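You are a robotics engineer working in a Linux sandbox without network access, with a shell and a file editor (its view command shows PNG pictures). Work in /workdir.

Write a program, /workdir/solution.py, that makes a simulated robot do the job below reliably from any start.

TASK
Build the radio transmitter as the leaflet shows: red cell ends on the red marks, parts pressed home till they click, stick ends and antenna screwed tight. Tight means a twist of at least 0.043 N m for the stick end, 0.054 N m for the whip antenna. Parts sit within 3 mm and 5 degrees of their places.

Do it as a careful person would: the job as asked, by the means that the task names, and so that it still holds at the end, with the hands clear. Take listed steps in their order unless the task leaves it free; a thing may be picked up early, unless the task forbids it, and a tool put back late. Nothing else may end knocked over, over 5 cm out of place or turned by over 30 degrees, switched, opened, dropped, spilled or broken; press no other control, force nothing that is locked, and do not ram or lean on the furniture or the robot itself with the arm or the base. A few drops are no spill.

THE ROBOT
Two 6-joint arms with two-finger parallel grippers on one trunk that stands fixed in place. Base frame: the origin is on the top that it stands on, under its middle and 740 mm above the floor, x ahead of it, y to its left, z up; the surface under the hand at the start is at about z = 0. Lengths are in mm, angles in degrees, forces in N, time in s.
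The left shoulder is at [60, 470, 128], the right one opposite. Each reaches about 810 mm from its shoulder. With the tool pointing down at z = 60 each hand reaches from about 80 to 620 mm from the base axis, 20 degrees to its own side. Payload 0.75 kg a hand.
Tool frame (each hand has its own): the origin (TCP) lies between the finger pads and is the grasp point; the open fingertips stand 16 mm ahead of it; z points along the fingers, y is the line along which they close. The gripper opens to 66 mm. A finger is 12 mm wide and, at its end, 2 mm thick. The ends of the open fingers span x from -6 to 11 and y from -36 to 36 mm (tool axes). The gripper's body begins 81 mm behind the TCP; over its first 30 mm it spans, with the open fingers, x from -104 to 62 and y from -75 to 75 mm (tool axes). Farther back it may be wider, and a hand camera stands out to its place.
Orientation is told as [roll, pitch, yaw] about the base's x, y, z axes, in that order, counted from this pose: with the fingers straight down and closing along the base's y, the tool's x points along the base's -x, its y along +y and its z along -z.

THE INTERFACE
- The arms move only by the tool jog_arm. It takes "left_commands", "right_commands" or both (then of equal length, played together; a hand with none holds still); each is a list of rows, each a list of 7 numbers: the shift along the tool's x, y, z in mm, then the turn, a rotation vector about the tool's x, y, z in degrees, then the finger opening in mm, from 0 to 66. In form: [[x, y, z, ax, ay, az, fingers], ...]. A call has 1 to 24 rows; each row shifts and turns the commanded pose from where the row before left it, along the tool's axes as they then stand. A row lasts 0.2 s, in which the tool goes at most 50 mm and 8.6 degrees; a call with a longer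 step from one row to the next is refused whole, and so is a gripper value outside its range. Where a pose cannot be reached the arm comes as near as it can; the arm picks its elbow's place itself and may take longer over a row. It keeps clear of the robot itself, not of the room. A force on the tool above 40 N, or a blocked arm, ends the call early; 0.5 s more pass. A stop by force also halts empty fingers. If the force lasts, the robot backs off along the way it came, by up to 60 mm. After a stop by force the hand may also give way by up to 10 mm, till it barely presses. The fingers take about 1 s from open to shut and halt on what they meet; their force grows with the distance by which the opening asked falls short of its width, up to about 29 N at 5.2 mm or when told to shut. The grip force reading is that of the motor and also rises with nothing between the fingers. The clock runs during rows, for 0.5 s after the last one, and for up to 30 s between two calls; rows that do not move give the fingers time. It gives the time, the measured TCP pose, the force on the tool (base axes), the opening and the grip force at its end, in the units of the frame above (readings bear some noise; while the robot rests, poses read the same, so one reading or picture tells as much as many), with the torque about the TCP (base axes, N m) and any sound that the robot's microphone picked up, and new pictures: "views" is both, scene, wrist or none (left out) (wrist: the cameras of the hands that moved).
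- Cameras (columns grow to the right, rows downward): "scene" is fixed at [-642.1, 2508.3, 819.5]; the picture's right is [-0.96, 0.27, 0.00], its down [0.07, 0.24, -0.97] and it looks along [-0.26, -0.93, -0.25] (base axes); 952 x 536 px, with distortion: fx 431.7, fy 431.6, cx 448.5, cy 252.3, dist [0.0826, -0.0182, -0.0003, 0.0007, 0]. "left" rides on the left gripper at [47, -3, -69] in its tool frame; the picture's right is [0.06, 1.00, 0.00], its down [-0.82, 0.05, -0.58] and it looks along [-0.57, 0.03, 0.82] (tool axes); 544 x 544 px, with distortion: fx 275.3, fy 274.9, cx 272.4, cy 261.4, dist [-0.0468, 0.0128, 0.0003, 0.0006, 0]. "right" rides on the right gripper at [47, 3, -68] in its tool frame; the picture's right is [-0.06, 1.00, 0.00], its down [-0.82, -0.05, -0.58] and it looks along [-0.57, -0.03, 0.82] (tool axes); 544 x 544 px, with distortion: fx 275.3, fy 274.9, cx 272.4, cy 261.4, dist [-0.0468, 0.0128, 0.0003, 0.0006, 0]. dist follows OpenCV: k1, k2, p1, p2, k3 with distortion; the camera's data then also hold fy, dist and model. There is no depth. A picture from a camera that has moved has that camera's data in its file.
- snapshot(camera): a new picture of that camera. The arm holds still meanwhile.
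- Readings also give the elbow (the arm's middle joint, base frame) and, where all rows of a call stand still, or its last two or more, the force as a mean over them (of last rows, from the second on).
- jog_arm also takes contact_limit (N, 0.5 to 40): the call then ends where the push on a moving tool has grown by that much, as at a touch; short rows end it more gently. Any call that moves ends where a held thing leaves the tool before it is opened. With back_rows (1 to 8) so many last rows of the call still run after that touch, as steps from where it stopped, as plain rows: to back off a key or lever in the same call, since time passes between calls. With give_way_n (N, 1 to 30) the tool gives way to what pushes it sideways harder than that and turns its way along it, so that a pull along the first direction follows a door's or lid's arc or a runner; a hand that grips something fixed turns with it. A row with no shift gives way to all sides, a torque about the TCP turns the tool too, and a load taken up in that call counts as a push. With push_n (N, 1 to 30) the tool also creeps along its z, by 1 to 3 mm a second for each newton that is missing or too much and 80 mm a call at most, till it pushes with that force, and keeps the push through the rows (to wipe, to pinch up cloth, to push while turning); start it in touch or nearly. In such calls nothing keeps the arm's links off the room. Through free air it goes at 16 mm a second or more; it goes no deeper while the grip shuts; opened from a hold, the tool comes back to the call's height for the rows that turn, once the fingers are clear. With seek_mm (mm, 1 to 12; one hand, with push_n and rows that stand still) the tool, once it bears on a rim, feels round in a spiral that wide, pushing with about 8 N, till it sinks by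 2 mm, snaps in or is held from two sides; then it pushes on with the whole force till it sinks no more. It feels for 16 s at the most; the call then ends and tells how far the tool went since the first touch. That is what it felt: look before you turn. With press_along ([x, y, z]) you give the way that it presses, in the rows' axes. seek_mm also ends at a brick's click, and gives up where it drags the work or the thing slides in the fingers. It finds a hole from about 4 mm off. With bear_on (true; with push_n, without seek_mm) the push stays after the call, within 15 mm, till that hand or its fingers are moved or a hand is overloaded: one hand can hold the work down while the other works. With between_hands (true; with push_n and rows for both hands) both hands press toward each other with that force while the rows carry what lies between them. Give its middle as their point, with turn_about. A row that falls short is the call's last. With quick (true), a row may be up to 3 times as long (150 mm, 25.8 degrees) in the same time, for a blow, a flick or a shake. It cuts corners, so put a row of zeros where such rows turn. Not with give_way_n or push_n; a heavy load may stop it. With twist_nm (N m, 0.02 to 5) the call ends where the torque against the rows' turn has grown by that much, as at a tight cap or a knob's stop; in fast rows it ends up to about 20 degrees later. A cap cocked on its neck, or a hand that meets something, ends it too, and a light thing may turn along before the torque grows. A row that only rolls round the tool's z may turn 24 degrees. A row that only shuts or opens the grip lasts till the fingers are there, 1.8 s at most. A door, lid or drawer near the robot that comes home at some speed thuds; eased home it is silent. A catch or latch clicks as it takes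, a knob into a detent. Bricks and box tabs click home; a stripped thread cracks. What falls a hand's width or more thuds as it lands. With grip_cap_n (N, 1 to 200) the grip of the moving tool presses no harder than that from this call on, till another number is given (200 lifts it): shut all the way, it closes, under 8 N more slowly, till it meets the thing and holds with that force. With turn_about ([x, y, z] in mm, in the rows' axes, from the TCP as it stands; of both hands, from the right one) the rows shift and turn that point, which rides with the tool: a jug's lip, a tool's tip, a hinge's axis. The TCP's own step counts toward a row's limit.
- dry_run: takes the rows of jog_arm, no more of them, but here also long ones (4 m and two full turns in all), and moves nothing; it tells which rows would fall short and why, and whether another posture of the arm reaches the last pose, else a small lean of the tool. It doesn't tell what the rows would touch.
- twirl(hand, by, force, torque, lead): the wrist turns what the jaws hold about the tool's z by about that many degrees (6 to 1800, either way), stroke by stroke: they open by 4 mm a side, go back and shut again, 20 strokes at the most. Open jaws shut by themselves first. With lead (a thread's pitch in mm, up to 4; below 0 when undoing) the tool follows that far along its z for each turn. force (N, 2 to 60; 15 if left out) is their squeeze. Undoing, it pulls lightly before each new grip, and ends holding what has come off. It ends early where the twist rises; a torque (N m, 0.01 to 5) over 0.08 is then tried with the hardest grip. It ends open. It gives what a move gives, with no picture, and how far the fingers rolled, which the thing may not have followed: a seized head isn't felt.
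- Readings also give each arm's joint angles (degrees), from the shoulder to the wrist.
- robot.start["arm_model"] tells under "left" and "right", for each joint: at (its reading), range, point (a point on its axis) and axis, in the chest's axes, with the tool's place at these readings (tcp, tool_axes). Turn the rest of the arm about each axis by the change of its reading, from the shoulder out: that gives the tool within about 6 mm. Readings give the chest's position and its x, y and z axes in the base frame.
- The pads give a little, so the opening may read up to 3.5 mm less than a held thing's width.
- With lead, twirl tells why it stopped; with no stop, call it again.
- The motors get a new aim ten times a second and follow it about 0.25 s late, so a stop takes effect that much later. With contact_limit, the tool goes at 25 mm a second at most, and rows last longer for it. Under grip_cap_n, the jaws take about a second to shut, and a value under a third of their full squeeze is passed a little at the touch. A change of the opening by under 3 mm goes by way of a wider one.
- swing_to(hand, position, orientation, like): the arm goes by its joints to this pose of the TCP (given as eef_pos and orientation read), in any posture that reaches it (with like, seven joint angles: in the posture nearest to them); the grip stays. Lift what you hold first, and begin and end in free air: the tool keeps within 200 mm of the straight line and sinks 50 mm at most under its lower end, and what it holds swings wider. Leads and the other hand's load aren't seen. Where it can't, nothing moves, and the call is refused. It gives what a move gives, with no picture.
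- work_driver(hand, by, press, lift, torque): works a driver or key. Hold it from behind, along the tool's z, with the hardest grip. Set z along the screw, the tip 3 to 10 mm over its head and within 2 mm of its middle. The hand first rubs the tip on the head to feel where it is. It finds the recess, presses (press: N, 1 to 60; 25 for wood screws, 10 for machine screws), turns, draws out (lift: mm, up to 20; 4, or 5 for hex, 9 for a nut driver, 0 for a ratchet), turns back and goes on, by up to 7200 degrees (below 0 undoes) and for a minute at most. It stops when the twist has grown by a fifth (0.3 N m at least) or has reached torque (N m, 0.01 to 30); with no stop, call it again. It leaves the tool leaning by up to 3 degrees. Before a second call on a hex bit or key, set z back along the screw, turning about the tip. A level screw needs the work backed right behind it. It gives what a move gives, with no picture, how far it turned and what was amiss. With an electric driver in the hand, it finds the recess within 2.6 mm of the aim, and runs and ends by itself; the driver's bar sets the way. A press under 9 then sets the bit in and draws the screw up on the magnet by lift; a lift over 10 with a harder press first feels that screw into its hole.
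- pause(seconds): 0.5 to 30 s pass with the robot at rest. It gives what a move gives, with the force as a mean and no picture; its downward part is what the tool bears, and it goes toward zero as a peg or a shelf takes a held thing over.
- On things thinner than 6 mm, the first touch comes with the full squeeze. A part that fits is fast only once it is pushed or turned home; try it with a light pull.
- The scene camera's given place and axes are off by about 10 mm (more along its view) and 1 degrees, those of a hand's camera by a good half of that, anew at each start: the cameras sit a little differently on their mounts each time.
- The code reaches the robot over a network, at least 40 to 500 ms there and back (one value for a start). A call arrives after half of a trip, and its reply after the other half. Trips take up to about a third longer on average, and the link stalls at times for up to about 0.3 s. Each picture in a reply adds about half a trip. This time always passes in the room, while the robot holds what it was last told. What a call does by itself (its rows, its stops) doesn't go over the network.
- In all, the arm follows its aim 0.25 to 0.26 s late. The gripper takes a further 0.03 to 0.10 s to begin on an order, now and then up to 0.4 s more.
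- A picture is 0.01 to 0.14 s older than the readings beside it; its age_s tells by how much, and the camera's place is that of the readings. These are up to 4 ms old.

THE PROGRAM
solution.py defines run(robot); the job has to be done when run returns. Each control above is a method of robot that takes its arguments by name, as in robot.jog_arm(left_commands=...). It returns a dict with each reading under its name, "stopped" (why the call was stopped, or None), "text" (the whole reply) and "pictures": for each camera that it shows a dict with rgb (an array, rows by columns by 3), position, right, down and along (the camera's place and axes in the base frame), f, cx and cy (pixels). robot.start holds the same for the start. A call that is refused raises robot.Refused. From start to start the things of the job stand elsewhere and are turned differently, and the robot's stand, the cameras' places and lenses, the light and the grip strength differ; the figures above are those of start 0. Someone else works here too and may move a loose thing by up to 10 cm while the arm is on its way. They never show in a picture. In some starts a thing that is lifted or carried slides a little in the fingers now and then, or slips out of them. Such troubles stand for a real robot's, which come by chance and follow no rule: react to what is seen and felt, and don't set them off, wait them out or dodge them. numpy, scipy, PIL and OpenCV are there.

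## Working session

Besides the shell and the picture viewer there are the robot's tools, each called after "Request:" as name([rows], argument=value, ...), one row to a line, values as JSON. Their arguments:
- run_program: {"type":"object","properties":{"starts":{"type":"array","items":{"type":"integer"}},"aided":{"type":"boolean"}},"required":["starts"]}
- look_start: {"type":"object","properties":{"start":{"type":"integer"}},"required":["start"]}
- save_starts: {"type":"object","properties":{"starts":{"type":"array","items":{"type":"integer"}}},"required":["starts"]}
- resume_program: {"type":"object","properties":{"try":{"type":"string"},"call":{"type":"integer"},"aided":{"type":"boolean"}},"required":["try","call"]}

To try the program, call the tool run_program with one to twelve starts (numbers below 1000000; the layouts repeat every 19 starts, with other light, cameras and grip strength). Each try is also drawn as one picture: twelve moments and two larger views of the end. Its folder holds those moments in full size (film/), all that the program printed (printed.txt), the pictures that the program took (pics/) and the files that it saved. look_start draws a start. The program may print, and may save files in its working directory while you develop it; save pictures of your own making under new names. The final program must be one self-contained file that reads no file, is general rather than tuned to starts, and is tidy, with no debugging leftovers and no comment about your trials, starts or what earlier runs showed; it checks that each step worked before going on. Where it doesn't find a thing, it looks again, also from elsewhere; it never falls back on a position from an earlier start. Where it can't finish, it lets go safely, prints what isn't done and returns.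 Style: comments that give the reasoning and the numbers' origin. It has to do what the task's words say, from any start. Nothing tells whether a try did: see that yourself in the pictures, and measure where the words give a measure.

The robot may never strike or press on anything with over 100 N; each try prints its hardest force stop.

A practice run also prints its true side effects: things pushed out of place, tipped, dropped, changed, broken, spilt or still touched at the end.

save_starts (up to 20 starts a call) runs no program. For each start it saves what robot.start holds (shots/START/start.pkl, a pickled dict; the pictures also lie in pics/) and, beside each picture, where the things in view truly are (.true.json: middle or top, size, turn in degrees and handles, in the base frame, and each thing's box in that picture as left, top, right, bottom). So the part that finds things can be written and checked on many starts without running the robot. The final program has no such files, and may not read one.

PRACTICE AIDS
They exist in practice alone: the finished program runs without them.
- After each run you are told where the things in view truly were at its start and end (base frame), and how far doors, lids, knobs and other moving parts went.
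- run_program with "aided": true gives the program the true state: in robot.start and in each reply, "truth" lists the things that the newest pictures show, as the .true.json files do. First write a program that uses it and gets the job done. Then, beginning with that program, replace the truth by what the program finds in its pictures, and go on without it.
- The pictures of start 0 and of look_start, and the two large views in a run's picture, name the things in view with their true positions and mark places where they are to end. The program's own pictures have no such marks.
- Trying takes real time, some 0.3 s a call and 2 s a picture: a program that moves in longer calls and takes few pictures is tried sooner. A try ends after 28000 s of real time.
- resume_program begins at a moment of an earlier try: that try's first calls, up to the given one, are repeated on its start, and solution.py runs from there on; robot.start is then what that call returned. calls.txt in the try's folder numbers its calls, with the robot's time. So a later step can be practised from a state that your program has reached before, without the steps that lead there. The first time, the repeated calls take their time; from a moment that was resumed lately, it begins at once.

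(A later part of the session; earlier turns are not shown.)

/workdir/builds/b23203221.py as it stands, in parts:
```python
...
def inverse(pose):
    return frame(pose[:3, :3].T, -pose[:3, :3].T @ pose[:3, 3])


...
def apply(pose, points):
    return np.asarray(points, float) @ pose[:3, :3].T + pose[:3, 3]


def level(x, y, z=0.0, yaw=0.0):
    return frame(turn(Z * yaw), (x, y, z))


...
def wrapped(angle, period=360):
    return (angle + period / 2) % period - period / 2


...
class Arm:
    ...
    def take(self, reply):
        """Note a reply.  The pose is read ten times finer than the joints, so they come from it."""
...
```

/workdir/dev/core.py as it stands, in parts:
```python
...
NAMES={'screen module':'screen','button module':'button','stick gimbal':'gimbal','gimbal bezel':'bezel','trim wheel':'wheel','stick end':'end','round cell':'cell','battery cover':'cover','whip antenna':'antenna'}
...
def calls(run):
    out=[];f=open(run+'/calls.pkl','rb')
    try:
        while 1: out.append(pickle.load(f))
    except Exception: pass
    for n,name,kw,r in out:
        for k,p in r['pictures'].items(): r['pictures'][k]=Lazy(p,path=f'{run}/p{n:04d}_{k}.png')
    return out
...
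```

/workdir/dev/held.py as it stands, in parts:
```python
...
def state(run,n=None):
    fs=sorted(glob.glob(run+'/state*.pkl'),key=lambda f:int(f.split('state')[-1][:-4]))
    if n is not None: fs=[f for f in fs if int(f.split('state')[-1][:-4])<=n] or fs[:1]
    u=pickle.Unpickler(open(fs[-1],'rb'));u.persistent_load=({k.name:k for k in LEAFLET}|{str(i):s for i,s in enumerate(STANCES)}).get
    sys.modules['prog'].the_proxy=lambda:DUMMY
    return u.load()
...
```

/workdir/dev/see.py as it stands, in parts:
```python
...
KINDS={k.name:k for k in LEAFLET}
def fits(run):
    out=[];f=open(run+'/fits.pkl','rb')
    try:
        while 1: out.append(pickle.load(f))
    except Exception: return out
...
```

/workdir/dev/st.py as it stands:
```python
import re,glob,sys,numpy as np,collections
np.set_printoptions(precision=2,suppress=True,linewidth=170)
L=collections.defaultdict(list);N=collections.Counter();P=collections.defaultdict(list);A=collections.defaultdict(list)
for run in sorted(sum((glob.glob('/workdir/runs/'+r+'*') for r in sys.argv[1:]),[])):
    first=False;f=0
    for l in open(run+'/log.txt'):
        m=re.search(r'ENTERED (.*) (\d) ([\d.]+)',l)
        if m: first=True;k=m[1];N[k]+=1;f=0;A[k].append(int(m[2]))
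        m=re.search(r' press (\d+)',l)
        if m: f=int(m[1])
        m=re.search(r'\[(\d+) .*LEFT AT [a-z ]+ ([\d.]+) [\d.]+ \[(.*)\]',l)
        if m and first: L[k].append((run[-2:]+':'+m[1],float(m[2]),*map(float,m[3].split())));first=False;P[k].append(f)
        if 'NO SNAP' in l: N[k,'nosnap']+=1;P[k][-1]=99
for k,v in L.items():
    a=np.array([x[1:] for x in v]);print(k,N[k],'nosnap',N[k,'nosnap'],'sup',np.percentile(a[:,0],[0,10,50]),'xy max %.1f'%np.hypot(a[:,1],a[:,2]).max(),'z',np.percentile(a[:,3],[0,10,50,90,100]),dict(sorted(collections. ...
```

Request:
run_program(starts=[58,59,60,61,62,63,66,67,70,72,75,76], aided=true)

```text
start 58: the program ran to its end; ended at 1275 s after 501 calls; force stops 0; side effects: none; picture: runs/026_start58/film.png
truly, at the start (base frame, mm): transmitter case middle [314.0, 13.0, 20.0], turned -95.0 degrees; stick gimbal middle [389.0, 173.0, 23.0], turned -20.0 degrees; stick gimbal middle [304.0, 315.0, 23.0], turned 132.0 degrees; screen module middle [132.0, 146.0, 11.0], turned -17.0 degrees; gimbal bezel middle [144.0, -10.0, 8.0], turned 113.0 degrees; button module middle [414.0, -98.0, 14.0], turned -67.0 degrees; trim wheel middle [282.0, 188.0, 8.0], turned -152.0 degrees; round cell middle [198.0, -149.0, 9.0], turned 113.0 degrees; stick end middle [289.0, 145.0, 8.0], turned -175.0 degrees; button module middle [455.0, -229.0, 14.0], turned 45.0 degrees; trim wheel middle [575.0, -258.0, 8.0], turned -1.0 degrees; round cell middle [340.0, -203.0, 9.0], turned 25.0 degrees; battery cover middle [463.0, 17.0, 11.0], turned 67.0 degrees; whip antenna middle [490.0, -190.0, 48.0], turned -90.0 degrees; drone battery middle [290.0, -280.0, 11.0], turned -84.0 degrees; flight controller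 middle [380.0, -280.0, 4.0], turned -102.0 degrees
truly, at the end (base frame, mm): transmitter case middle [312.0, 5.0, 20.0], turned -97.0 degrees; stick gimbal middle [330.0, 59.0, 43.0], turned 172.0 degrees; screen module middle [318.0, 5.0, 31.0], turned -97.0 degrees; gimbal bezel middle [315.0, -51.0, 38.0], turned 82.0 degrees; button module middle [375.0, 76.0, 34.0], turned -97.0 degrees; trim wheel middle [370.0, 40.0, 38.0], turned -159.0 degrees; gimbal bezel middle [330.0, 60.0, 38.0], turned -97.0 degrees; stick end middle [330.0, 59.0, 66.0], turned 152.0 degrees; battery cover middle [265.0, 12.0, 31.0], turned 83.0 degrees; whip antenna middle [365.0, -2.0, 73.0], turned -70.0 degrees; propeller tube middle [297.0, 475.0, 43.0], turned -90.0 degrees; top deck middle [316.0, -360.0, 16.0], turned -90.0 degrees; field battery middle [225.0, 465.0, 28.0], turned -115.0 degrees; drone battery middle [290.0, -280.0, 11.0], turned -84.0 degrees; cell checker middle [223.0, 538.0, 30.0], turned -90.0 degrees; flight controller middle [380.0, -280.0, 4.0], turned -102.0 degrees
The transmitter is built.

start 59: the program ran to its end; ended at 1409 s after 620 calls; force stops 0; side effects: none; picture: runs/026_start59/film.png
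truly, at the start (base frame, mm): transmitter case middle [334.0, 50.0, 20.0], turned -90.0 degrees; stick gimbal middle [344.0, 283.0, 23.0], turned 83.0 degrees; stick gimbal middle [420.0, 227.0, 23.0], turned 55.0 degrees; screen module middle [478.0, 326.0, 11.0], turned -50.0 degrees; gimbal bezel middle [148.0, 194.0, 8.0], turned 122.0 degrees; stick end middle [433.0, -56.0, 8.0], turned -56.0 degrees; button module middle [462.0, -133.0, 14.0], turned -138.0 degrees; trim wheel middle [176.0, 24.0, 8.0], turned -134.0 degrees; round cell middle [233.0, -116.0, 9.0], turned 85.0 degrees; gimbal bezel middle [369.0, 405.0, 8.0], turned 51.0 degrees; stick end middle [416.0, -103.0, 8.0], turned 136.0 degrees; button module middle [368.0, -139.0, 14.0], turned -43.0 degrees; trim wheel middle [298.0, -202.0, 8.0], turned 59.0 degrees; round cell middle [177.0, 98.0, 9.0], turned 118.0 degrees; battery cover middle [475.0, 55.0, 11.0], turned -86.0 degrees; whip antenna middle [490.0, -190.0, 48.0], turned -90.0 degrees
truly, at the end (base frame, mm): transmitter case middle [335.0, 50.0, 20.0], turned -92.0 degrees; stick gimbal middle [343.0, -7.0, 43.0], turned 88.0 degrees; stick gimbal middle [347.0, 105.0, 43.0], turned -2.0 degrees; screen module middle [341.0, 49.0, 31.0], turned -92.0 degrees; gimbal bezel middle [347.0, 105.0, 38.0], turned 88.0 degrees; stick end middle [347.0, 105.0, 66.0], turned -58.0 degrees; button module middle [385.0, -30.0, 33.0], turned -91.0 degrees; trim wheel middle [389.0, 90.0, 38.0], turned -105.0 degrees; gimbal bezel middle [343.0, -7.0, 38.0], turned 88.0 degrees; stick end middle [343.0, -7.0, 66.0], turned 155.0 degrees; button module middle [391.0, 126.0, 33.0], turned 88.0 degrees; trim wheel middle [386.0,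 6.0, 38.0], turned 56.0 degrees; battery cover middle [287.0, 51.0, 31.0], turned -92.0 degrees; whip antenna middle [388.0, 48.0, 73.0], turned 18.0 degrees; propeller tube middle [297.0, 475.0, 43.0], turned -90.0 degrees; top deck middle [316.0, -360.0, 16.0], turned -90.0 degrees
Trouble: the cover is not where it was.
The transmitter is built.

start 60: the program ran to its end; ended at 1299 s after 520 calls; force stops 0; side effects: none; picture: runs/026_start60/film.png
truly, at the start (base frame, mm): transmitter case middle [353.0, 31.0, 20.0], turned -90.0 degrees; stick gimbal middle [211.0, 83.0, 23.0], turned 157.0 degrees; stick gimbal middle [290.0, 183.0, 23.0], turned 62.0 degrees; screen module middle [180.0, 167.0, 11.0], turned 176.0 degrees; gimbal bezel middle [431.0, 238.0, 8.0], turned -20.0 degrees; button module middle [475.0, -98.0, 14.0], turned 90.0 degrees; trim wheel middle [216.0, -114.0, 8.0], turned 93.0 degrees; round cell middle [414.0, -127.0, 9.0], turned 165.0 degrees; gimbal bezel middle [157.0, 274.0, 8.0], turned -35.0 degrees; stick end middle [242.0, -13.0, 8.0], turned -147.0 degrees; button module middle [453.0, -61.0, 14.0], turned -96.0 degrees; trim wheel middle [176.0, -68.0, 8.0], turned -47.0 degrees; round cell middle [378.0, -188.0, 9.0], turned 162.0 degrees; battery cover middle [482.0, 57.0, 11.0], turned 100.0 degrees; whip antenna middle [490.0, -190.0, 48.0], turned -90.0 degrees; drone battery middle [290.0, -280.0, 11.0], turned -84.0 degrees
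truly, at the end (base frame, mm): transmitter case middle [346.0, 30.0, 20.0], turned -93.0 degrees; stick gimbal middle [352.0, -27.0, 43.0], turned 176.0 degrees; stick gimbal middle [359.0, 85.0, 43.0], turned -3.0 degrees; screen module middle [352.0, 30.0, 31.0], turned -93.0 degrees; gimbal bezel middle [359.0, 85.0, 38.0], turned -93.0 degrees; stick end middle [352.0, -27.0, 66.0], turned -162.0 degrees; button module middle [394.0, -51.0, 33.0], turned 88.0 degrees; trim wheel middle [396.0, -15.0, 38.0], turned 120.0 degrees; gimbal bezel middle [352.0, -26.0, 38.0], turned 87.0 degrees; stick end middle [359.0, 85.0, 66.0], turned 156.0 degrees; button module middle [403.0, 105.0, 33.0], turned -94.0 degrees; trim wheel middle [401.0, 69.0, 38.0], turned -27.0 degrees; battery cover middle [298.0, 33.0, 31.0], turned 87.0 degrees; whip antenna middle [399.0, 27.0, 73.0], turned -79.0 degrees; propeller tube middle [297.0, 475.0, 43.0], turned -90.0 degrees; top deck middle [316.0, -360.0, 16.0], turned -90.0 degrees
Trouble: the right arm was stopped: stopped in row 9 (right hand): the held thing left the tool; the commanded pose is now the measured one.
The transmitter is built.

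start 61: the program ran to its end; ended at 1063 s after 475 calls; force stops 0; side effects: none; picture: runs/026_start61/film.png
truly, at the start (base frame, mm): transmitter case middle [344.0, 76.0, 20.0], turned -91.0 degrees; stick gimbal middle [226.0, 103.0, 23.0], turned 62.0 degrees; stick gimbal middle [334.0, 218.0, 23.0], turned 50.0 degrees; screen module middle [478.0, 95.0, 11.0], turned -49.0 degrees; gimbal bezel middle [429.0, 231.0, 8.0], turned -35.0 degrees; stick end middle [478.0, -146.0, 8.0], turned -154.0 degrees; trim wheel middle [485.0, -25.0, 8.0], turned -113.0 degrees; round cell middle [184.0, -237.0, 9.0], turned 169.0 degrees; gimbal bezel middle [124.0, 261.0, 8.0], turned -2.0 degrees; button module middle [465.0, -84.0, 14.0], turned 138.0 degrees; trim wheel middle [158.0, -36.0, 8.0], turned -28.0 degrees; round cell middle [315.0, -202.0, 9.0], turned 36.0 degrees; battery cover middle [379.0, 341.0, 11.0], turned -159.0 degrees; propeller tube middle [297.0, 475.0, 43.0], turned -90.0 degrees; flight controller middle [380.0, -280.0, 4.0], turned -102.0 degrees; drone battery middle [290.0, -280.0, 11.0], turned -84.0 degrees
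truly, at the end (base frame, mm): transmitter case middle [337.0, 81.0, 20.0], turned -89.0 degrees; stick gimbal middle [348.0, 26.0, 43.0], turned 91.0 degrees; stick gimbal middle [346.0, 138.0, 43.0], turned 91.0 degrees; screen module middle [343.0, 82.0, 31.0], turned -89.0 degrees; gimbal bezel middle [348.0, 26.0, 38.0], turned -89.0 degrees; stick end middle [346.0, 138.0, 66.0], turned -94.0 degrees; button module middle [388.0, 160.0, 33.0], turned 90.0 degrees; trim wheel middle [389.0, 124.0, 38.0], turned -112.0 degrees; gimbal bezel middle [346.0, 138.0, 38.0], turned 1.0 degrees; button module middle [391.0, 4.0, 33.0], turned 91.0 degrees; trim wheel middle [391.0, 40.0, 38.0], turned 3.0 degrees; battery cover middle [289.0, 81.0, 31.0], turned 91.0 degrees; whip antenna middle [390.0, 82.0, 73.0], turned -73.0 degrees; propeller tube middle [297.0, 475.0, 43.0], turned -90.0 degrees; top deck middle [316.0, -360.0, 16.0], turned -90.0 degrees; field battery middle [225.0, 465.0, 28.0], turned -115.0 degrees
The transmitter is built.

start 62: the program ran to its end; ended at 1215 s after 503 calls; force stops 0; side effects: none; picture: runs/026_start62/film.png
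truly, at the start (base frame, mm): transmitter case middle [324.0, 51.0, 20.0], turned -100.0 degrees; stick gimbal middle [374.0, 215.0, 23.0], turned 149.0 degrees; screen module middle [474.0, 211.0, 11.0], turned -49.0 degrees; gimbal bezel middle [197.0, 330.0, 8.0], turned -32.0 degrees; stick end middle [200.0, -76.0, 8.0], turned 86.0 degrees; button module middle [485.0, -65.0, 14.0], turned 103.0 degrees; trim wheel middle [406.0, -208.0, 8.0], turned -28.0 degrees; round cell middle [231.0, -207.0, 9.0], turned 46.0 degrees; gimbal bezel middle [194.0, 225.0, 8.0], turned -134.0 degrees; stick end middle [431.0, -102.0, 8.0], turned 5.0 degrees; button module middle [207.0, -25.0, 14.0], turned -122.0 degrees; trim wheel middle [634.0, -198.0, 8.0], turned -95.0 degrees; round cell middle [137.0, -42.0, 9.0], turned -166.0 degrees; battery cover middle [450.0, 70.0, 11.0], turned -92.0 degrees; whip antenna middle [490.0, -190.0, 48.0], turned -90.0 degrees; drone battery middle [290.0, -280.0, 11.0], turned -84.0 degrees
truly, at the end (base frame, mm): transmitter case middle [318.0, 55.0, 20.0], turned -102.0 degrees; stick gimbal middle [339.0, 107.0, 43.0], turned 78.0 degrees; stick gimbal middle [316.0, -2.0, 43.0], turned -12.0 degrees; screen module middle [324.0, 53.0, 31.0], turned -102.0 degrees; gimbal bezel middle [316.0, -2.0, 38.0], turned -102.0 degrees; stick end middle [316.0, -2.0, 66.0], turned 112.0 degrees; button module middle [354.0, -32.0, 34.0], turned 79.0 degrees; trim wheel middle [361.0, 3.0, 38.0], turned 21.0 degrees; gimbal bezel middle [339.0, 108.0, 38.0], turned 168.0 degrees; stick end middle [339.0, 107.0, 66.0], turned 45.0 degrees; button module middle [385.0, 120.0, 34.0], turned -101.0 degrees; trim wheel middle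 [378.0, 85.0, 38.0], turned -77.0 degrees; battery cover middle [271.0, 64.0, 31.0], turned -102.0 degrees; whip antenna middle [370.0, 44.0, 73.0], turned -115.0 degrees; propeller tube middle [297.0, 475.0, 43.0], turned -90.0 degrees; field battery middle [225.0, 465.0, 28.0], turned -115.0 degrees
The transmitter is built.

start 63: the program ran to its end; ended at 1207 s after 509 calls; force stops 0; side effects: none; picture: runs/026_start63/film.png
truly, at the start (base frame, mm): transmitter case middle [351.0, 54.0, 20.0], turned -89.0 degrees; stick gimbal middle [318.0, 196.0, 23.0], turned -68.0 degrees; stick gimbal middle [328.0, 293.0, 23.0], turned 0.0 degrees; screen module middle [245.0, 313.0, 11.0], turned -168.0 degrees; gimbal bezel middle [163.0, 172.0, 8.0], turned 44.0 degrees; button module middle [363.0, -111.0, 14.0], turned 169.0 degrees; trim wheel middle [168.0, 23.0, 8.0], turned 174.0 degrees; gimbal bezel middle [268.0, 444.0, 8.0], turned 120.0 degrees; stick end middle [501.0, 0.0, 8.0], turned 59.0 degrees; button module middle [177.0, 64.0, 14.0], turned 113.0 degrees; trim wheel middle [459.0, -48.0, 8.0], turned -151.0 degrees; round cell middle [277.0, -167.0, 9.0], turned -173.0 degrees; battery cover middle [479.0, 165.0, 11.0], turned -106.0 degrees; whip antenna middle [490.0, -140.0, 48.0], turned -90.0 degrees; drone battery middle [290.0, -230.0, 11.0], turned -84.0 degrees; flight controller middle [380.0, -230.0, 4.0], turned -102.0 degrees
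truly, at the end (base frame, mm): transmitter case middle [344.0, 56.0, 20.0], turned -89.0 degrees; stick gimbal middle [352.0, 112.0, 43.0], turned -89.0 degrees; stick gimbal middle [354.0, 0.0, 43.0], turned 1.0 degrees; screen module middle [350.0, 56.0, 31.0], turned -89.0 degrees; gimbal bezel middle [353.0, 112.0, 38.0], turned 1.0 degrees; stick end middle [354.0, 0.0, 66.0], turned -75.0 degrees; button module middle [398.0, -21.0, 34.0], turned 91.0 degrees; trim wheel middle [396.0, 99.0, 38.0], turned -156.0 degrees; gimbal bezel middle [355.0, 0.0, 38.0], turned 1.0 degrees; stick end middle [352.0, 112.0, 66.0], turned 60.0 degrees; button module middle [395.0, 135.0, 33.0], turned 91.0 degrees; trim wheel middle [397.0, 15.0, 38.0], turned 179.0 degrees; battery cover middle [296.0, 55.0, 31.0], turned -89.0 degrees; whip antenna middle [397.0, 57.0, 73.0], turned -34.0 degrees; top deck middle [316.0, -310.0, 16.0], turned -90.0 degrees; propeller tube middle [297.0, 525.0, 43.0], turned -90.0 degrees
The transmitter is built.

start 66: the program ran to its end; ended at 1179 s after 505 calls; force stops 0; side effects: none; picture: runs/026_start66/film.png
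truly, at the start (base frame, mm): transmitter case middle [334.0, 0.0, 20.0], turned -90.0 degrees; stick gimbal middle [276.0, 149.0, 23.0], turned 165.0 degrees; stick gimbal middle [136.0, 18.0, 23.0], turned 136.0 degrees; screen module middle [495.0, 263.0, 11.0], turned 173.0 degrees; gimbal bezel middle [384.0, 205.0, 8.0], turned -6.0 degrees; button module middle [281.0, -283.0, 14.0], turned 15.0 degrees; trim wheel middle [360.0, -171.0, 8.0], turned 21.0 degrees; round cell middle [395.0, -259.0, 9.0], turned 91.0 degrees; gimbal bezel middle [276.0, 345.0, 8.0], turned -178.0 degrees; stick end middle [348.0, -231.0, 8.0], turned 155.0 degrees; button module middle [224.0, -11.0, 14.0], turned 68.0 degrees; trim wheel middle [579.0, -302.0, 8.0], turned 115.0 degrees; round cell middle [167.0, -142.0, 9.0], turned -14.0 degrees; battery cover middle [473.0, -62.0, 11.0], turned -98.0 degrees; whip antenna middle [490.0, -240.0, 48.0], turned -90.0 degrees; drone battery middle [290.0, -330.0, 11.0], turned -84.0 degrees
truly, at the end (base frame, mm): transmitter case middle [333.0, 0.0, 20.0], turned -92.0 degrees; stick gimbal middle [345.0, 56.0, 43.0], turned 88.0 degrees; stick gimbal middle [340.0, -56.0, 43.0], turned 178.0 degrees; screen module middle [339.0, 0.0, 31.0], turned -92.0 degrees; gimbal bezel middle [345.0, 56.0, 38.0], turned -92.0 degrees; stick end middle [345.0, 56.0, 66.0], turned -146.0 degrees; button module middle [389.0, 76.0, 34.0], turned -92.0 degrees; trim wheel middle [384.0, -44.0, 38.0], turned 48.0 degrees; gimbal bezel middle [340.0, -56.0, 38.0], turned 88.0 degrees; stick end middle [340.0, -56.0, 66.0], turned -162.0 degrees; button module middle [383.0, -80.0, 33.0], turned 88.0 degrees; trim wheel middle [387.0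, 40.0, 38.0], turned 142.0 degrees; battery cover middle [285.0, 2.0, 31.0], turned -92.0 degrees; whip antenna middle [386.0, -2.0, 73.0], turned 155.0 degrees; propeller tube middle [297.0, 425.0, 43.0], turned -90.0 degrees; field battery middle [225.0, 415.0, 28.0], turned -115.0 degrees
The transmitter is built.

start 67: the program ran to its end; ended at 1131 s after 484 calls; force stops 0; side effects: none; picture: runs/026_start67/film.png
truly, at the start (base frame, mm): transmitter case middle [349.0, 23.0, 20.0], turned -91.0 degrees; stick gimbal middle [456.0, -172.0, 23.0], turned -92.0 degrees; stick gimbal middle [288.0, 215.0, 23.0], turned -155.0 degrees; screen module middle [526.0, 285.0, 11.0], turned 99.0 degrees; gimbal bezel middle [161.0, 191.0, 8.0], turned 67.0 degrees; stick end middle [436.0, -110.0, 8.0], turned 160.0 degrees; button module middle [521.0, -121.0, 14.0], turned 79.0 degrees; trim wheel middle [435.0, 159.0, 8.0], turned -102.0 degrees; round cell middle [175.0, -55.0, 9.0], turned 119.0 degrees; gimbal bezel middle [375.0, 234.0, 8.0], turned -131.0 degrees; stick end middle [538.0, -235.0, 8.0], turned -60.0 degrees; button module middle [108.0, -13.0, 14.0], turned 133.0 degrees; trim wheel middle [225.0, -24.0, 8.0], turned -98.0 degrees; round cell middle [236.0, -257.0, 9.0], turned 162.0 degrees; battery cover middle [489.0, -6.0, 11.0], turned 81.0 degrees; whip antenna middle [490.0, -240.0, 48.0], turned -90.0 degrees
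truly, at the end (base frame, mm): transmitter case middle [347.0, 23.0, 20.0], turned -94.0 degrees; stick gimbal middle [353.0, -34.0, 43.0], turned -4.0 degrees; stick gimbal middle [360.0, 78.0, 43.0], turned 176.0 degrees; screen module middle [353.0, 22.0, 31.0], turned -94.0 degrees; gimbal bezel middle [353.0, -34.0, 38.0], turned 87.0 degrees; stick end middle [353.0, -34.0, 66.0], turned -136.0 degrees; button module middle [395.0, -59.0, 33.0], turned 87.0 degrees; trim wheel middle [402.0, 61.0, 38.0], turned -136.0 degrees; gimbal bezel middle [360.0, 78.0, 38.0], turned 176.0 degrees; stick end middle [360.0, 78.0, 66.0], turned -125.0 degrees; button module middle [405.0, 97.0, 33.0], turned 86.0 degrees; trim wheel middle [397.0, -23.0, 38.0], turned -132.0 degrees; battery cover middle [299.0, 26.0, 31.0], turned 86.0 degrees; whip antenna middle [400.0, 19.0, 73.0], turned -73.0 degrees; propeller tube middle [297.0, 425.0, 43.0], turned -90.0 degrees; field battery middle [225.0, 415.0, 28.0], turned -115.0 degrees
The transmitter is built.

start 70: the program ran to its end; ended at 1529 s after 614 calls; force stops 0; side effects: none; picture: runs/026_start70/film.png
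truly, at the start (base frame, mm): transmitter case middle [334.0, 0.0, 20.0], turned -90.0 degrees; stick gimbal middle [195.0, 112.0, 23.0], turned 162.0 degrees; stick gimbal middle [177.0, 33.0, 23.0], turned -155.0 degrees; screen module middle [452.0, 182.0, 11.0], turned 2.0 degrees; gimbal bezel middle [353.0, 162.0, 8.0], turned 158.0 degrees; button module middle [463.0, 60.0, 14.0], turned -122.0 degrees; round cell middle [355.0, -140.0, 9.0], turned 156.0 degrees; gimbal bezel middle [327.0, 243.0, 8.0], turned -76.0 degrees; stick end middle [429.0, 61.0, 8.0], turned -74.0 degrees; button module middle [434.0, -250.0, 14.0], turned 46.0 degrees; trim wheel middle [234.0, -290.0, 8.0], turned -93.0 degrees; round cell middle [124.0, -121.0, 9.0], turned 66.0 degrees; battery cover middle [473.0, -133.0, 11.0], turned -107.0 degrees; whip antenna middle [490.0, -240.0, 48.0], turned -90.0 degrees; drone battery middle [290.0, -330.0, 11.0], turned -84.0 degrees; flight controller middle [380.0, -330.0, 4.0], turned -102.0 degrees
truly, at the end (base frame, mm): transmitter case middle [335.0, -3.0, 20.0], turned -89.0 degrees; stick gimbal middle [344.0, 53.0, 43.0], turned -89.0 degrees; stick gimbal middle [345.0, -58.0, 43.0], turned -180.0 degrees; screen module middle [341.0, -3.0, 31.0], turned -90.0 degrees; gimbal bezel middle [345.0, 53.0, 38.0], turned 91.0 degrees; stick end middle [345.0, -58.0, 66.0], turned 118.0 degrees; gimbal bezel middle [346.0, -59.0, 38.0], turned -89.0 degrees; stick end middle [344.0, 53.0, 66.0], turned -164.0 degrees; battery cover middle [287.0, -3.0, 31.0], turned -90.0 degrees; whip antenna middle [388.0, -2.0, 73.0], turned -56.0 degrees; propeller tube middle [297.0, 425.0, 43.0], turned -90.0 degrees; field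 battery middle [225.0, 415.0, 28.0], turned -115.0 degrees; drone battery middle [290.0, -330.0, 11.0], turned -84.0 degrees; top deck middle [316.0, -410.0, 16.0], turned -90.0 degrees; cell checker middle [223.0, 488.0, 30.0], turned -90.0 degrees; field battery middle [295.0, 495.0, 28.0], turned -20.0 degrees
Trouble: the right arm was stopped: stopped in row 9 (right hand): the held thing left the tool; the commanded pose is now the measured one.
Trouble: the right arm was stopped: stopped in row 9 (right hand): the held thing left the tool; the commanded pose is now the measured one.
Trouble: the fingers have lost the antenna.
The transmitter is built.

start 72: the program ran to its end; ended at 1221 s after 508 calls; force stops 0; side effects: none; picture: runs/026_start72/film.png
truly, at the start (base frame, mm): transmitter case middle [199.0, 58.0, 20.0], turned -158.0 degrees; stick gimbal middle [209.0, 213.0, 23.0], turned 151.0 degrees; stick gimbal middle [357.0, 206.0, 23.0], turned -10.0 degrees; screen module middle [153.0, 285.0, 11.0], turned 162.0 degrees; gimbal bezel middle [288.0, 213.0, 8.0], turned -177.0 degrees; stick end middle [362.0, -142.0, 8.0], turned -40.0 degrees; button module middle [402.0, -50.0, 14.0], turned -72.0 degrees; trim wheel middle [408.0, -162.0, 8.0], turned 64.0 degrees; round cell middle [249.0, -201.0, 9.0], turned -143.0 degrees; gimbal bezel middle [435.0, 288.0, 8.0], turned -62.0 degrees; stick end middle [154.0, -173.0, 8.0], turned 150.0 degrees; button module middle [407.0, 4.0, 14.0], turned -3.0 degrees; trim wheel middle [483.0, -119.0, 8.0], turned -48.0 degrees; round cell middle [535.0, -241.0, 9.0], turned -11.0 degrees; battery cover middle [479.0, 71.0, 11.0], turned -77.0 degrees; whip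 antenna middle [490.0, -190.0, 48.0], turned -90.0 degrees
truly, at the end (base frame, mm): transmitter case middle [196.0, 56.0, 20.0], turned -157.0 degrees; stick gimbal middle [252.0, 68.0, 43.0], turned 23.0 degrees; stick gimbal middle [149.0, 24.0, 43.0], turned 23.0 degrees; screen module middle [198.0, 50.0, 31.0], turned -157.0 degrees; gimbal bezel middle [149.0, 25.0, 38.0], turned -67.0 degrees; stick end middle [252.0, 68.0, 66.0], turned 15.0 degrees; button module middle [145.0, -24.0, 33.0], turned -157.0 degrees; trim wheel middle [256.0, 23.0, 38.0], turned 117.0 degrees; gimbal bezel middle [252.0, 68.0, 38.0], turned -157.0 degrees; stick end middle [149.0, 24.0, 66.0], turned 177.0 degrees; button module middle [289.0, 37.0, 33.0], turned 22.0 degrees; trim wheel middle [178.0, -10.0, 38.0], turned 4.0 degrees; battery cover middle [177.0, 100.0, 31.0], turned -157.0 degrees; whip antenna middle [217.0, 7.0, 73.0], turned -52.0 degrees; propeller tube middle [297.0, 475.0, 43.0], turned -90.0 degrees; top deck middle [316.0, -360.0, 16.0], turned -90.0 degrees
Trouble: the screen is not where it was.
The transmitter is built.

start 75: the program ran to its end; ended at 1165 s after 506 calls; force stops 0; side effects: none; picture: runs/026_start75/film.png
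truly, at the start (base frame, mm): transmitter case middle [288.0, 20.0, 20.0], turned 179.0 degrees; stick gimbal middle [301.0, 184.0, 23.0], turned -120.0 degrees; stick gimbal middle [406.0, 292.0, 23.0], turned 29.0 degrees; screen module middle [446.0, 221.0, 11.0], turned -108.0 degrees; gimbal bezel middle [376.0, 370.0, 8.0], turned -74.0 degrees; stick end middle [443.0, -82.0, 8.0], turned -170.0 degrees; button module middle [442.0, -142.0, 14.0], turned 179.0 degrees; trim wheel middle [418.0, 20.0, 8.0], turned 144.0 degrees; round cell middle [107.0, 91.0, 9.0], turned 159.0 degrees; gimbal bezel middle [124.0, 191.0, 8.0], turned 110.0 degrees; stick end middle [471.0, -242.0, 8.0], turned -25.0 degrees; button module middle [403.0, -112.0, 14.0], turned -122.0 degrees; trim wheel middle [159.0, -169.0, 8.0], turned 27.0 degrees; round cell middle [263.0, -125.0, 14.0], turned -156.0 degrees; battery cover middle [473.0, 73.0, 11.0], turned -94.0 degrees; whip antenna middle [490.0, -190.0, 48.0], turned -90.0 degrees
truly, at the end (base frame, mm): transmitter case middle [282.0, 13.0, 20.0], turned 174.0 degrees; stick gimbal middle [225.0, 8.0, 43.0], turned -96.0 degrees; stick gimbal middle [336.0, -3.0, 43.0], turned -6.0 degrees; screen module middle [281.0, 7.0, 31.0], turned 174.0 degrees; gimbal bezel middle [336.0, -3.0, 38.0], turned 84.0 degrees; stick end middle [336.0, -3.0, 66.0], turned 157.0 degrees; button module middle [199.0, -32.0, 35.0], turned 174.0 degrees; trim wheel middle [234.0, -36.0, 38.0], turned 108.0 degrees; gimbal bezel middle [225.0, 8.0, 38.0], turned 174.0 degrees; stick end middle [225.0, 8.0, 66.0], turned 29.0 degrees; button module middle [354.0, -48.0, 34.0], turned 174.0 degrees; trim wheel middle [318.0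, -44.0, 38.0], turned 22.0 degrees; battery cover middle [286.0, 60.0, 31.0], turned -6.0 degrees; whip antenna middle [276.0, -40.0, 73.0], turned -104.0 degrees; top deck middle [316.0, -360.0, 16.0], turned -90.0 degrees; propeller tube middle [297.0, 475.0, 43.0], turned -90.0 degrees
Trouble: the button is not where it was.
The transmitter is built.

start 76: the program ran to its end; ended at 1318 s after 573 calls; force stops 0; side effects: none; picture: runs/026_start76/film.png
truly, at the start (base frame, mm): transmitter case middle [334.0, 50.0, 20.0], turned -90.0 degrees; stick gimbal middle [489.0, 283.0, 23.0], turned -86.0 degrees; screen module middle [235.0, 196.0, 11.0], turned -81.0 degrees; gimbal bezel middle [310.0, 246.0, 8.0], turned 152.0 degrees; stick end middle [468.0, 207.0, 8.0], turned -179.0 degrees; button module middle [211.0, -307.0, 14.0], turned 172.0 degrees; trim wheel middle [507.0, -55.0, 8.0], turned 178.0 degrees; round cell middle [102.0, -30.0, 9.0], turned -158.0 degrees; gimbal bezel middle [98.0, 92.0, 8.0], turned -10.0 degrees; stick end middle [393.0, -71.0, 8.0], turned -162.0 degrees; button module middle [364.0, -212.0, 14.0], turned -86.0 degrees; trim wheel middle [437.0, -215.0, 8.0], turned -92.0 degrees; round cell middle [219.0, -5.0, 9.0], turned -114.0 degrees; battery cover middle [444.0, -28.0, 11.0], turned -97.0 degrees; whip antenna middle [490.0, -190.0, 48.0], turned -90.0 degrees; drone battery middle [290.0, -280.0, 11.0], turned -84.0 degrees
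truly, at the end (base frame, mm): transmitter case middle [331.0, 56.0, 20.0], turned -92.0 degrees; stick gimbal middle [342.0, 111.0, 43.0], turned 178.0 degrees; stick gimbal middle [339.0, 0.0, 43.0], turned -2.0 degrees; screen module middle [337.0, 56.0, 31.0], turned -92.0 degrees; gimbal bezel middle [342.0, 111.0, 38.0], turned 88.0 degrees; stick end middle [342.0, 111.0, 66.0], turned 150.0 degrees; button module middle [386.0, 132.0, 34.0], turned -92.0 degrees; trim wheel middle [385.0, 96.0, 38.0], turned -153.0 degrees; gimbal bezel middle [339.0, -1.0, 38.0], turned -2.0 degrees; stick end middle [339.0, 0.0, 66.0], turned -160.0 degrees; button module middle [381.0, -24.0, 33.0], turned -92.0 degrees; trim wheel middle [382.0, 12.0, 38.0], turned -64.0 degrees; battery cover middle [283.0, 57.0, 31.0], turned -92.0 degrees; whip antenna middle [384.0, 54.0, 73.0], turned -83.0 degrees; propeller tube middle [297.0, 475.0, 43.0], turned -90.0 degrees; top deck middle [316.0, -360.0, 16.0], turned -90.0 degrees
Trouble: the fingers have lost the antenna.
The transmitter is built.
```

```bash
cd /workdir/dev; cat > chk.py <<'E'
# last true place of every part relative to the case, from aided runs
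from see import *
ZT={'screen module':31,'button module':33.5,'trim wheel':38,'round cell':29.5,'battery cover':31,'stick gimbal':43,'gimbal bezel':38,'stick end':66,'whip antenna':73}
K={k:KINDS[v if v!='end' else 'stick end'] for k,v in NAMES.items()}
for run in sorted(sum((glob.glob('/workdir/runs/'+r+'*') for r in sys.argv[1:]),[])):
    last={}
    for n,name,kw,r in calls(run):
        T=r.get('truth') or [];c=[t for t in T if 'case' in t['name']]
        if not c: continue
        P=level(*c[0]['centre'][:2],0,c[0]['yaw'])@level(0,-6)
        for t in T:
            if t['name'] not in K: continue
            q=apply(inverse(P),t['centre'])
            for s in K[t['name']].sites:
                if np.hypot(*(q[:2]-s))<12 and q[2]<ZT[t['name']]+12: last[t['name'],s]=(n,*(q[:2]-s),q[2]-ZT[t['name']],wrapped(t['yaw']-c[0]['yaw'],K[t['name']].symmetry or 1e-3),t['tilt'])
    bad=[(k.name,s,last.get((nm,s))) for nm,k in K.items() for s in k.sites if (nm,s) not in last or np.hypot(*last[nm,s][1:3])>2.2 or abs(last[nm,s][3])>.9 or abs(last[nm,s][4])>2.5 or (last[nm,s][5]>1.5 and k is not CELL)]
    print(run.split('/')[-1],'OK' if not bad else [(a,b,np.array(c) if c else None) for a,b,c in bad])
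E
python chk.py 026; python st.py 026; grep -n -B6 -A1 "TROUBLE" ../runs/026_start{60,70,76}/log.txt | sed -E 's/^..\/runs\/026_start//; s/\/log.txt//; s/ +/ /g' | cut -c1-200
```

```text
026_start58 OK
026_start59 OK
026_start60 OK
026_start61 OK
026_start62 OK
026_start63 OK
026_start66 OK
026_start67 OK
026_start70 OK
026_start72 OK
026_start75 [('button', (78, 59), array([506.  ,  -0.16,   0.43,   1.5 ,   0.  ,   0.  ]))]
026_start76 OK
gimbal 24 nosnap 0 sup [0.86 0.87 0.9 ] xy max 0.8 z [20.26 20.53 20.73 20.99 21.13] {0: 24} tries [23  1] []
stick end 24 nosnap 0 sup [0.69 0.76 0.83] xy max 1.2 z [60.22 60.6  61.6  63.42 63.66] {0: 24} tries [22  2] []
antenna 12 nosnap 0 sup [0.74 0.75 0.82] xy max 0.9 z [31.48 31.91 33.16 34.61 34.62] {0: 12} tries [11  0  0  1] []
60-199-[208 742s] STATE saved
60-200-[208 742s] PLAN gimbal [212.91 82.57] right 0 -10 1.16 [56. 16.] 180.00
60-201-[210 749s] part 0.94 135.00 [ 2.01 0.23 0.2 0.01 0.07 -0.52]
60-202-[215 757s] down [0.9 0.8 0.33]
60-203-[217 762s] held 0.93 151.45 change [0.22 0.07 0.13 0.15 0.27 0.04] vs ideal [ 1.26 0.07 -0.03 0.15 0.27 0.04] w 38.90 
60-204-[218 767s] * jog_arm stopped in row 9 (right hand): the held thing left the tool; the commanded pose is now the measured one ['heard: thud', 'stopped in row 9 (right hand): the held thing left 
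60:205:[218 767s] TROUBLE the right arm was stopped: stopped in row 9 (right hand): the held thing left the tool; the commanded pose is now the measured one
60-206-[221 775s] find case 0.73 389.23
--
70-156-[163 594s] STATE saved
70-157-[163 594s] PLAN cell [ 122.78 -120.21] right 0 0 1.17 [-40. -42.] 0.00
70-158-[164 597s] part 0.68 70.08 [-0.18 0.31 0.11 -0. 0.01 -0.22]
70-159-[167 601s] down [0.39 0.54 0.2 ]
70-160-[169 606s] held 0.83 90.76 change [-0.1 0.07 -0.6 -0. -0.89 -0.01] vs ideal [-0.43 0.07 -0.73 -0. -0.89 -0.01] w 16.20 
70-161-[170 608s] * jog_arm stopped in row 9 (right hand): the held thing left the tool; the commanded pose is now the measured one ['stopped in row 9 (right hand): the held thing left the tool; the c
70:162:[170 608s] TROUBLE the right arm was stopped: stopped in row 9 (right hand): the held thing left the tool; the commanded pose is now the measured one
70-163-[173 615s] find case 0.79 304.44
--
70-165-[188 673s] SURVEY 9 9 cover 471,-138,71 0.97; bezel 328,242,12 0.67; bezel 354,159,66 0.61; gimbal 196,110,71 0.97; gimbal 176,31,113 0.87; cell 159,-115,51 0.82; antenna 486,-245,0 0.75; stick
70-166-[188 673s] STATE saved
70-167-[188 673s] PLAN cell [ 159.4 -115.23] right 0 0 1.18 [-40. -42.] 0.00
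70-168-[189 683s] part 0.78 82.52 [-0.16 0.73 0.11 -0. 0.01 0.2 ]
70-169-[193 689s] down [0.67 0.74 0.16]
70-170-[195 693s] * jog_arm stopped in row 9 (right hand): the held thing left the tool; the commanded pose is now the measured one ['stopped in row 9 (right hand): the held thing left the tool; the c
70:171:[195 694s] TROUBLE the right arm was stopped: stopped in row 9 (right hand): the held thing left the tool; the commanded pose is now the measured one
70-172-[198 700s] find case 0.81 311.64
--
70-476-[499 1828s] LEFT AT antenna 0.74 36.58 [-0.37 -0.14 31.91 -0.02 -0.37 0. ]
70-477-[504 1839s] case 0.60 185.81 [ 0.32 -0.41 0.07 -0.08 -0.1 0.03]
70-478-[504 1839s] centre [0.65 4.04 1.55] 0.00
70-479-[508 1846s] gripped 12.40 9.30 [3.85 4.67 0.72]
70-480-[509 1852s] * jog_arm stopped in row 7 (right hand): the torque grew by the amount asked; the commanded pose is now the measured one ['stopped in row 7 (right hand): the torque grew by the amou
70-481-[510 1854s] stroke 0 0 73.01 7.50 [-0.03 -0.02 0. ] 
70:482:[510 1854s] TROUBLE the fingers have lost the antenna
70-483-[514 1868s] find case 0.75 393.87
--
76-470-[458 1626s] LEFT AT antenna 0.88 38.26 [ 0.18 0.85 34.62 0.94 -0.39 -0. ]
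76-471-[460 1633s] case 0.64 182.19 [ 0.02 0.62 0.09 0.18 -0.16 0.31]
76-472-[460 1633s] centre [0.17 1.15 3.77] 0.00
76-473-[464 1642s] gripped 12.50 7.90 [4.85 2.9 1.1 ]
76-474-[465 1648s] * jog_arm stopped in row 7 (left hand): the torque grew by the amount asked; the commanded pose is now the measured one ['stopped in row 7 (left hand): the torque grew by the amount
76-475-[466 1650s] stroke 0 0 65.27 7.40 [0.01 0.09 0.03] 
76:476:[466 1650s] TROUBLE the fingers have lost the antenna
76-477-[469 1659s] find case 0.83 530.78
```

```bash
cd /workdir/dev && cat > tr.py <<'E'
from held import *
run=glob.glob('/workdir/runs/'+sys.argv[1]+'*')[0];a,b=map(int,sys.argv[2:4]);nm=sys.argv[4];arms={x.side:x for x in state(run,0).arms}
M={f[0]:f for f in fits(run) if f[1]=='move'}
for n,name,kw,r in calls(run):
    if not a<=n<=b: continue
    side=kw.get('hand') or ('left' if 'left_commands' in kw else 'right');arm=arms[side];arm.take(r);tip=apply(arm.pose,Z*TIP)
    t=sorted([t for t in r['truth'] if nm in t['name']],key=lambda t:np.linalg.norm(t['centre']-tip))[:1]
    print(n,name[:4],side[0],len(kw.get(side+'_commands',[])),'t%.1f'%r['clock'],tip.round(1),'w',arm.width,[(x['centre'],x['yaw'],x['tilt']) for x in t],r.get('heard') or '')
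    if len(sys.argv)>5 and n in M: m=M[n][3];print('      off',m['joints']-m['goal'],'aim-goal',m['aims'][-1]-m['goal'],'moved',m['goal']-m['before'],m['rising'])
E
python tr.py 026_start60 215 221 gimbal;  python tr.py 026_start70 167 171 cell; python tr.py 026_start70 193 196 cell; python tr.py 026_start70 499 510 antenna v; python tr.py 026_start76 458 466 antenna v
```

```text
215 jog_ r 4 t509.4 [214.3  86.5  13.7] w 50.2 [([211.0, 83.0, 23.0], 157.0, 0)] 
216 jog_ r 1 t511.1 [215.1  86.   14.7] w 38.9 [([212.0, 83.0, 23.0], 157.0, 0)] 
217 jog_ r 9 t513.7 [215.7  84.7  60.2] w 38.9 [([212.0, 81.0, 69.0], 157.0, 0)] 
218 jog_ r 13 t516.2 [340.8  -7.6 113.6] w 0.0 [([215.0, 77.0, 23.0], 158.0, 0)] thud
219 swin r 0 t517.4 [341.8  -7.9 113.9] w 0.0 [([215.0, 77.0, 23.0], 158.0, 0)] 
220 jog_ r 12 t520.6 [ 267.7 -372.5  185.5] w 0.0 [([215.0, 77.0, 23.0], 158.0, 0)] 
221 jog_ l 11 t524.0 [289.6 142.4 244.3] w 66.1 [([290.0, 183.0, 23.0], 62.0, 0)] 
167 jog_ r 4 t388.1 [ 123.3 -117.6    4.2] w 27.1 [([124.0, -121.0, 9.0], 66.0, 0)] 
168 jog_ r 1 t389.4 [ 123.6 -117.7    3.8] w 16.2 [([124.0, -121.0, 9.0], 66.0, 0)] 
169 jog_ r 7 t391.5 [ 125.2 -117.6   45.7] w 16.2 [([126.0, -121.0, 51.0], 66.0, 1)] 
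170 jog_ r 24 t394.1 [160.  -86.1  99.8] w 0.0 [([161.0, -115.0, 9.0], 53.0, 177)] 
171 swin r 0 t395.0 [160.6 -87.5  98.5] w 0.0 [([161.0, -115.0, 9.0], 53.0, 177)] 
193 jog_ r 4 t467.5 [ 160.9 -113.     2.9] w 27.8 [([161.0, -115.0, 9.0], 53.0, 177)] 
194 jog_ r 1 t468.6 [ 161.1 -113.2    2.6] w 16.2 [([161.0, -115.0, 9.0], 52.0, 179)] 
195 jog_ r 9 t471.4 [ 160.5 -112.9   43.7] w 0.0 [([174.0, -126.0, 9.0], 52.0, 50)] 
196 swin r 0 t472.4 [ 160.1 -112.9   44.8] w 0.0 [([174.0, -126.0, 9.0], 52.0, 50)] 
499 jog_ r 5 t1206.8 [379.9  -7.3 132.1] w 22.6 [([382.0, -2.0, 75.0], -60.0, 0)] 
      off [-0.01 -1.21  2.23  0.09 -0.79  0.26] aim-goal [ 0.09 -1.04  0.09  0.13  0.14  0.08] moved [  -0.44    0.48   -1.3     0.75   -0.04 -156.31] [0 1 0 1 1 0]
500 jog_ r 4 t1208.8 [379.6  -7.  129.5] w 22.6 [([382.0, -2.0, 75.0], -60.0, 0)] 
      off [ 0.02 -0.99  2.29  0.11 -0.75  0.2 ] aim-goal [ 0.1  -0.49 -0.47 -0.12  0.7  -0.1 ] moved [ 0.    1.36 -2.5  -0.09  0.9  -0.27] [0 1 0 0 1 0]
501 jog_ r 4 t1210.2 [380.3  -7.7 127.1] w 22.6 [([382.0, -2.0, 75.0], -60.0, 0)] 
      off [-0.01 -0.13  1.12 -0.14  0.18 -0.15] aim-goal [ 0.08  0.07 -1.03 -0.2   1.23 -0.24] moved [ 0.    0.99 -2.29 -0.11  0.75 -0.2 ] [0 1 0 0 1 0]
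502 jog_ r 4 t1211.7 [382.7  -2.8 128.1] w 22.6 [([382.0, -2.0, 75.0], -60.0, 0)] 
      off [ 0.01  0.29  0.19  0.05 -0.56  0.36] aim-goal [ 0.08  0.16 -1.59  0.08  0.33  0.17] moved [ 0.    0.13 -1.12  0.14 -0.18  0.15] [0 1 0 1 0 1]
503 jog_ r 16 t1215.6 [379.9  -5.6  35.5] w 22.6 [([382.0, -2.0, 75.0], -60.0, 0)] 
      off [ 0.03  0.88 -1.09  0.12  1.32 -0.11] aim-goal [ 0.1  -0.05 -0.73  0.03  0.73 -0.3 ] moved [ -0.02   2.66  12.09   0.   -11.18  -0.37] [0 1 1 1 0 0]
504 jog_ r 3 t1216.9 [381.1  -5.5  34.5] w 22.6 [([382.0, -2.0, 75.0], -60.0, 0)] 
505 jog_ r 4 t1218.7 [380.   -5.9  43.3] w 22.6 [([382.0, -2.0, 75.0], -60.0, 0)] 
      off [ 0.08 -0.78  0.57 -0.01  0.1   0.09] aim-goal [ 0.07 -2.94 -0.17  0.04  0.17 -0.03] moved [-0.04 -0.96  1.04  0.1  -0.92  1.26] [0 0 1 1 0 1]
506 jog_ r 4 t1220.1 [382.9  -2.1  43.6] w 22.6 [([382.0, -2.0, 75.0], -60.0, 0)] 
      off [ 0.05  0.12 -1.18  0.01  0.4  -0.06] aim-goal [ 0.02 -0.26 -1.62  0.05  0.1  -0.12] moved [-0.08  0.78 -0.57  0.   -0.1   0.  ] [0 1 0 1 0 1]
507 jog_ r 1 t1221.6 [384.6  -2.6  43.3] w 12.4 [([382.0, -2.0, 75.0], -59.0, 0)] 
508 jog_ r 3 t1222.9 [384.6  -2.8  43.3] w 12.4 [([382.0, -2.0, 75.0], -59.0, 0)] 
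509 jog_ r 22 t1225.6 [388.1  -8.   43.3] w 7.8 [([382.0, 0.0, 75.0], -96.0, 0)] 
510 swin r 0 t1226.5 [388.6  -7.7  43. ] w 7.5 [([382.0, 1.0, 75.0], -94.0, 0)] 
458 jog_ l 2 t1012.7 [385.7  52.  132.8] w 23.6 [([379.0, 52.0, 75.0], -62.0, 0)] 
      off [ 0.03 -0.23  0.26 -0.18 -0.08 -0.01] aim-goal [ 0.16 -0.51 -0.92 -0.13  0.23  0.24] moved [ 27.08  62.84 -70.88  -0.07   8.8  159.89] [1 1 0 0 1 1]
459 jog_ l 17 t1017.2 [387.7  51.6  39.9] w 23.6 [([379.0, 52.0, 75.0], -62.0, 0)] 
      off [-0.18  0.11 -0.37  0.16  0.24  0.25] aim-goal [-0.16 -0.35 -0.21  0.19 -0.2   0.24] moved [ -0.13   2.17  14.13   0.16 -16.26   0.  ] [0 1 1 1 0 1]
460 jog_ l 3 t1018.3 [387.1  52.   37.7] w 23.6 [([379.0, 52.0, 75.0], -62.0, 0)] 
461 jog_ l 4 t1020.0 [385.8  53.2  38.2] w 23.6 [([379.0, 52.0, 75.0], -62.0, 0)] 
      off [ 0.03  0.05  0.06 -0.05  0.34  0.11] aim-goal [ 0.21 -2.69 -0.25 -0.08  0.17 -0.08] moved [ 0.07 -0.13  0.   -0.15  0.08 -3.66] [1 0 1 0 1 0]
462 jog_ l 4 t1021.4 [388.5  50.   40.6] w 23.6 [([379.0, 52.0, 75.0], -62.0, 0)] 
      off [ 0.06 -0.   -0.33 -0.1  -0.25 -0.17] aim-goal [-0.05 -2.73 -0.93 -0.03 -0.53 -0.19] moved [-0.03 -0.05 -0.04  0.   -0.34  0.  ] [0 0 0 0 0 0]
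463 jog_ l 1 t1022.9 [388.   47.6  41.9] w 12.6 [([380.0, 52.0, 76.0], -60.0, 0)] 
464 jog_ l 3 t1024.1 [388.3  47.4  41.8] w 12.5 [([380.0, 52.0, 75.0], -58.0, 0)] 
465 jog_ l 22 t1026.1 [382.9  45.4  41.6] w 7.4 [([382.0, 52.0, 75.0], -99.0, 0)] 
466 swin l 0 t1026.9 [382.9  45.2  41.6] w 7.4 [([382.0, 52.0, 76.0], -98.0, 0)] 
```

```bash
cd /workdir/dev && python - <<'E'
import re,glob,numpy as np
np.set_printoptions(precision=2,suppress=True)
c=[];g=[]
for f in glob.glob('/workdir/runs/026*/log.txt'):
    for l in open(f):
        m=re.search(r'centre \[(.*)\]',l)
        if m: c.append(list(map(float,m[1].split())))
        m=re.search(r'gripped .* \[(.*)\]',l)
        if m: g.append(list(map(float,m[1].split())))
for a in (c,g): print(len(a));print(np.percentile(a,[50,75,90,95,99,100],axis=0).T)
E
for s in 58 59 60 61 62 63 66 67 70 72 75 76; do echo -n "$s: "; grep -E "stroke|slow|TIGHT" ../runs/026_start$s/log.txt | sed -E 's/.*stroke [0-9]+ 0 ([0-9]+).*/!\1/; s/.*stroke.*/./; s/.*slow False.*/-/; s/.*slow True ([0-9]+).*/\1/; s/.*TIGHT.*/|/' | tr '\n' ' '; echo; done
```

```text
273
[[0.9  1.44 1.89 2.3  3.53 4.06]
 [1.08 2.01 3.15 3.97 5.8  9.69]
 [1.68 2.99 3.69 5.05 5.76 5.98]]
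273
[[0.68 1.06 1.57 1.88 3.15 4.85]
 [0.91 1.64 2.43 2.81 4.69 5.15]
 [0.35 0.6  0.86 1.16 1.77 1.88]]
58: . . . . . . - - - - 246 31 | . . . . . . - - - 227 10 | . . . . - - - 211 5 | 
59: . . . . . . - - - - 255 3 | . . . . . . - - - - 266 6 | . . . . - - - - - - - - - - - - - - 255 3 | 
60: . . . . . . - - - - 261 7 | . . . . . . - - - - 229 4 | . . . . - - - 193 9 | 
61: . . . . . . - - - - 248 4 | . . . . . . - - - - 231 8 | . . . . - - - 191 2 | 
62: . . . . . . - - - - 253 2 | . . . . . . - - - - 241 6 | . . . . - - - 203 1 | 
63: . . . . . . - - - - 251 3 | . . . . . . - - - - 235 10 | . . . . - - - - - - - - 215 8 | 
66: . . . . . . - - - - 246 4 | . . . . . . - - - 223 2 | . . . . - - - - - - - - - - - 89 3 | 
67: . . . . . . - - - - 239 5 | . . . . . . - - - - 258 5 | . . . . - - - 195 2 | 
70: . . . . . . - - - - 250 5 | . . . . . . - - - - 238 12 | !73 - - - - - - - - - - - - - - - - - - - - - - - - 283 2 | 
72: . . . . . . - - - - 245 2 | . . . . . . - - - - 240 3 | . . . . - - - 173 10 | 
75: . . . . . . - - - - 250 8 | . . . . . . - - - - - 22 6 | . . . . - - - 206 5 | 
76: . . . . . . - - - - 261 2 | . . . . . . - - - - 244 5 | !65 - - - - - - - - - - - - - - - - - - - - - - - - - 17 2 | 
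```

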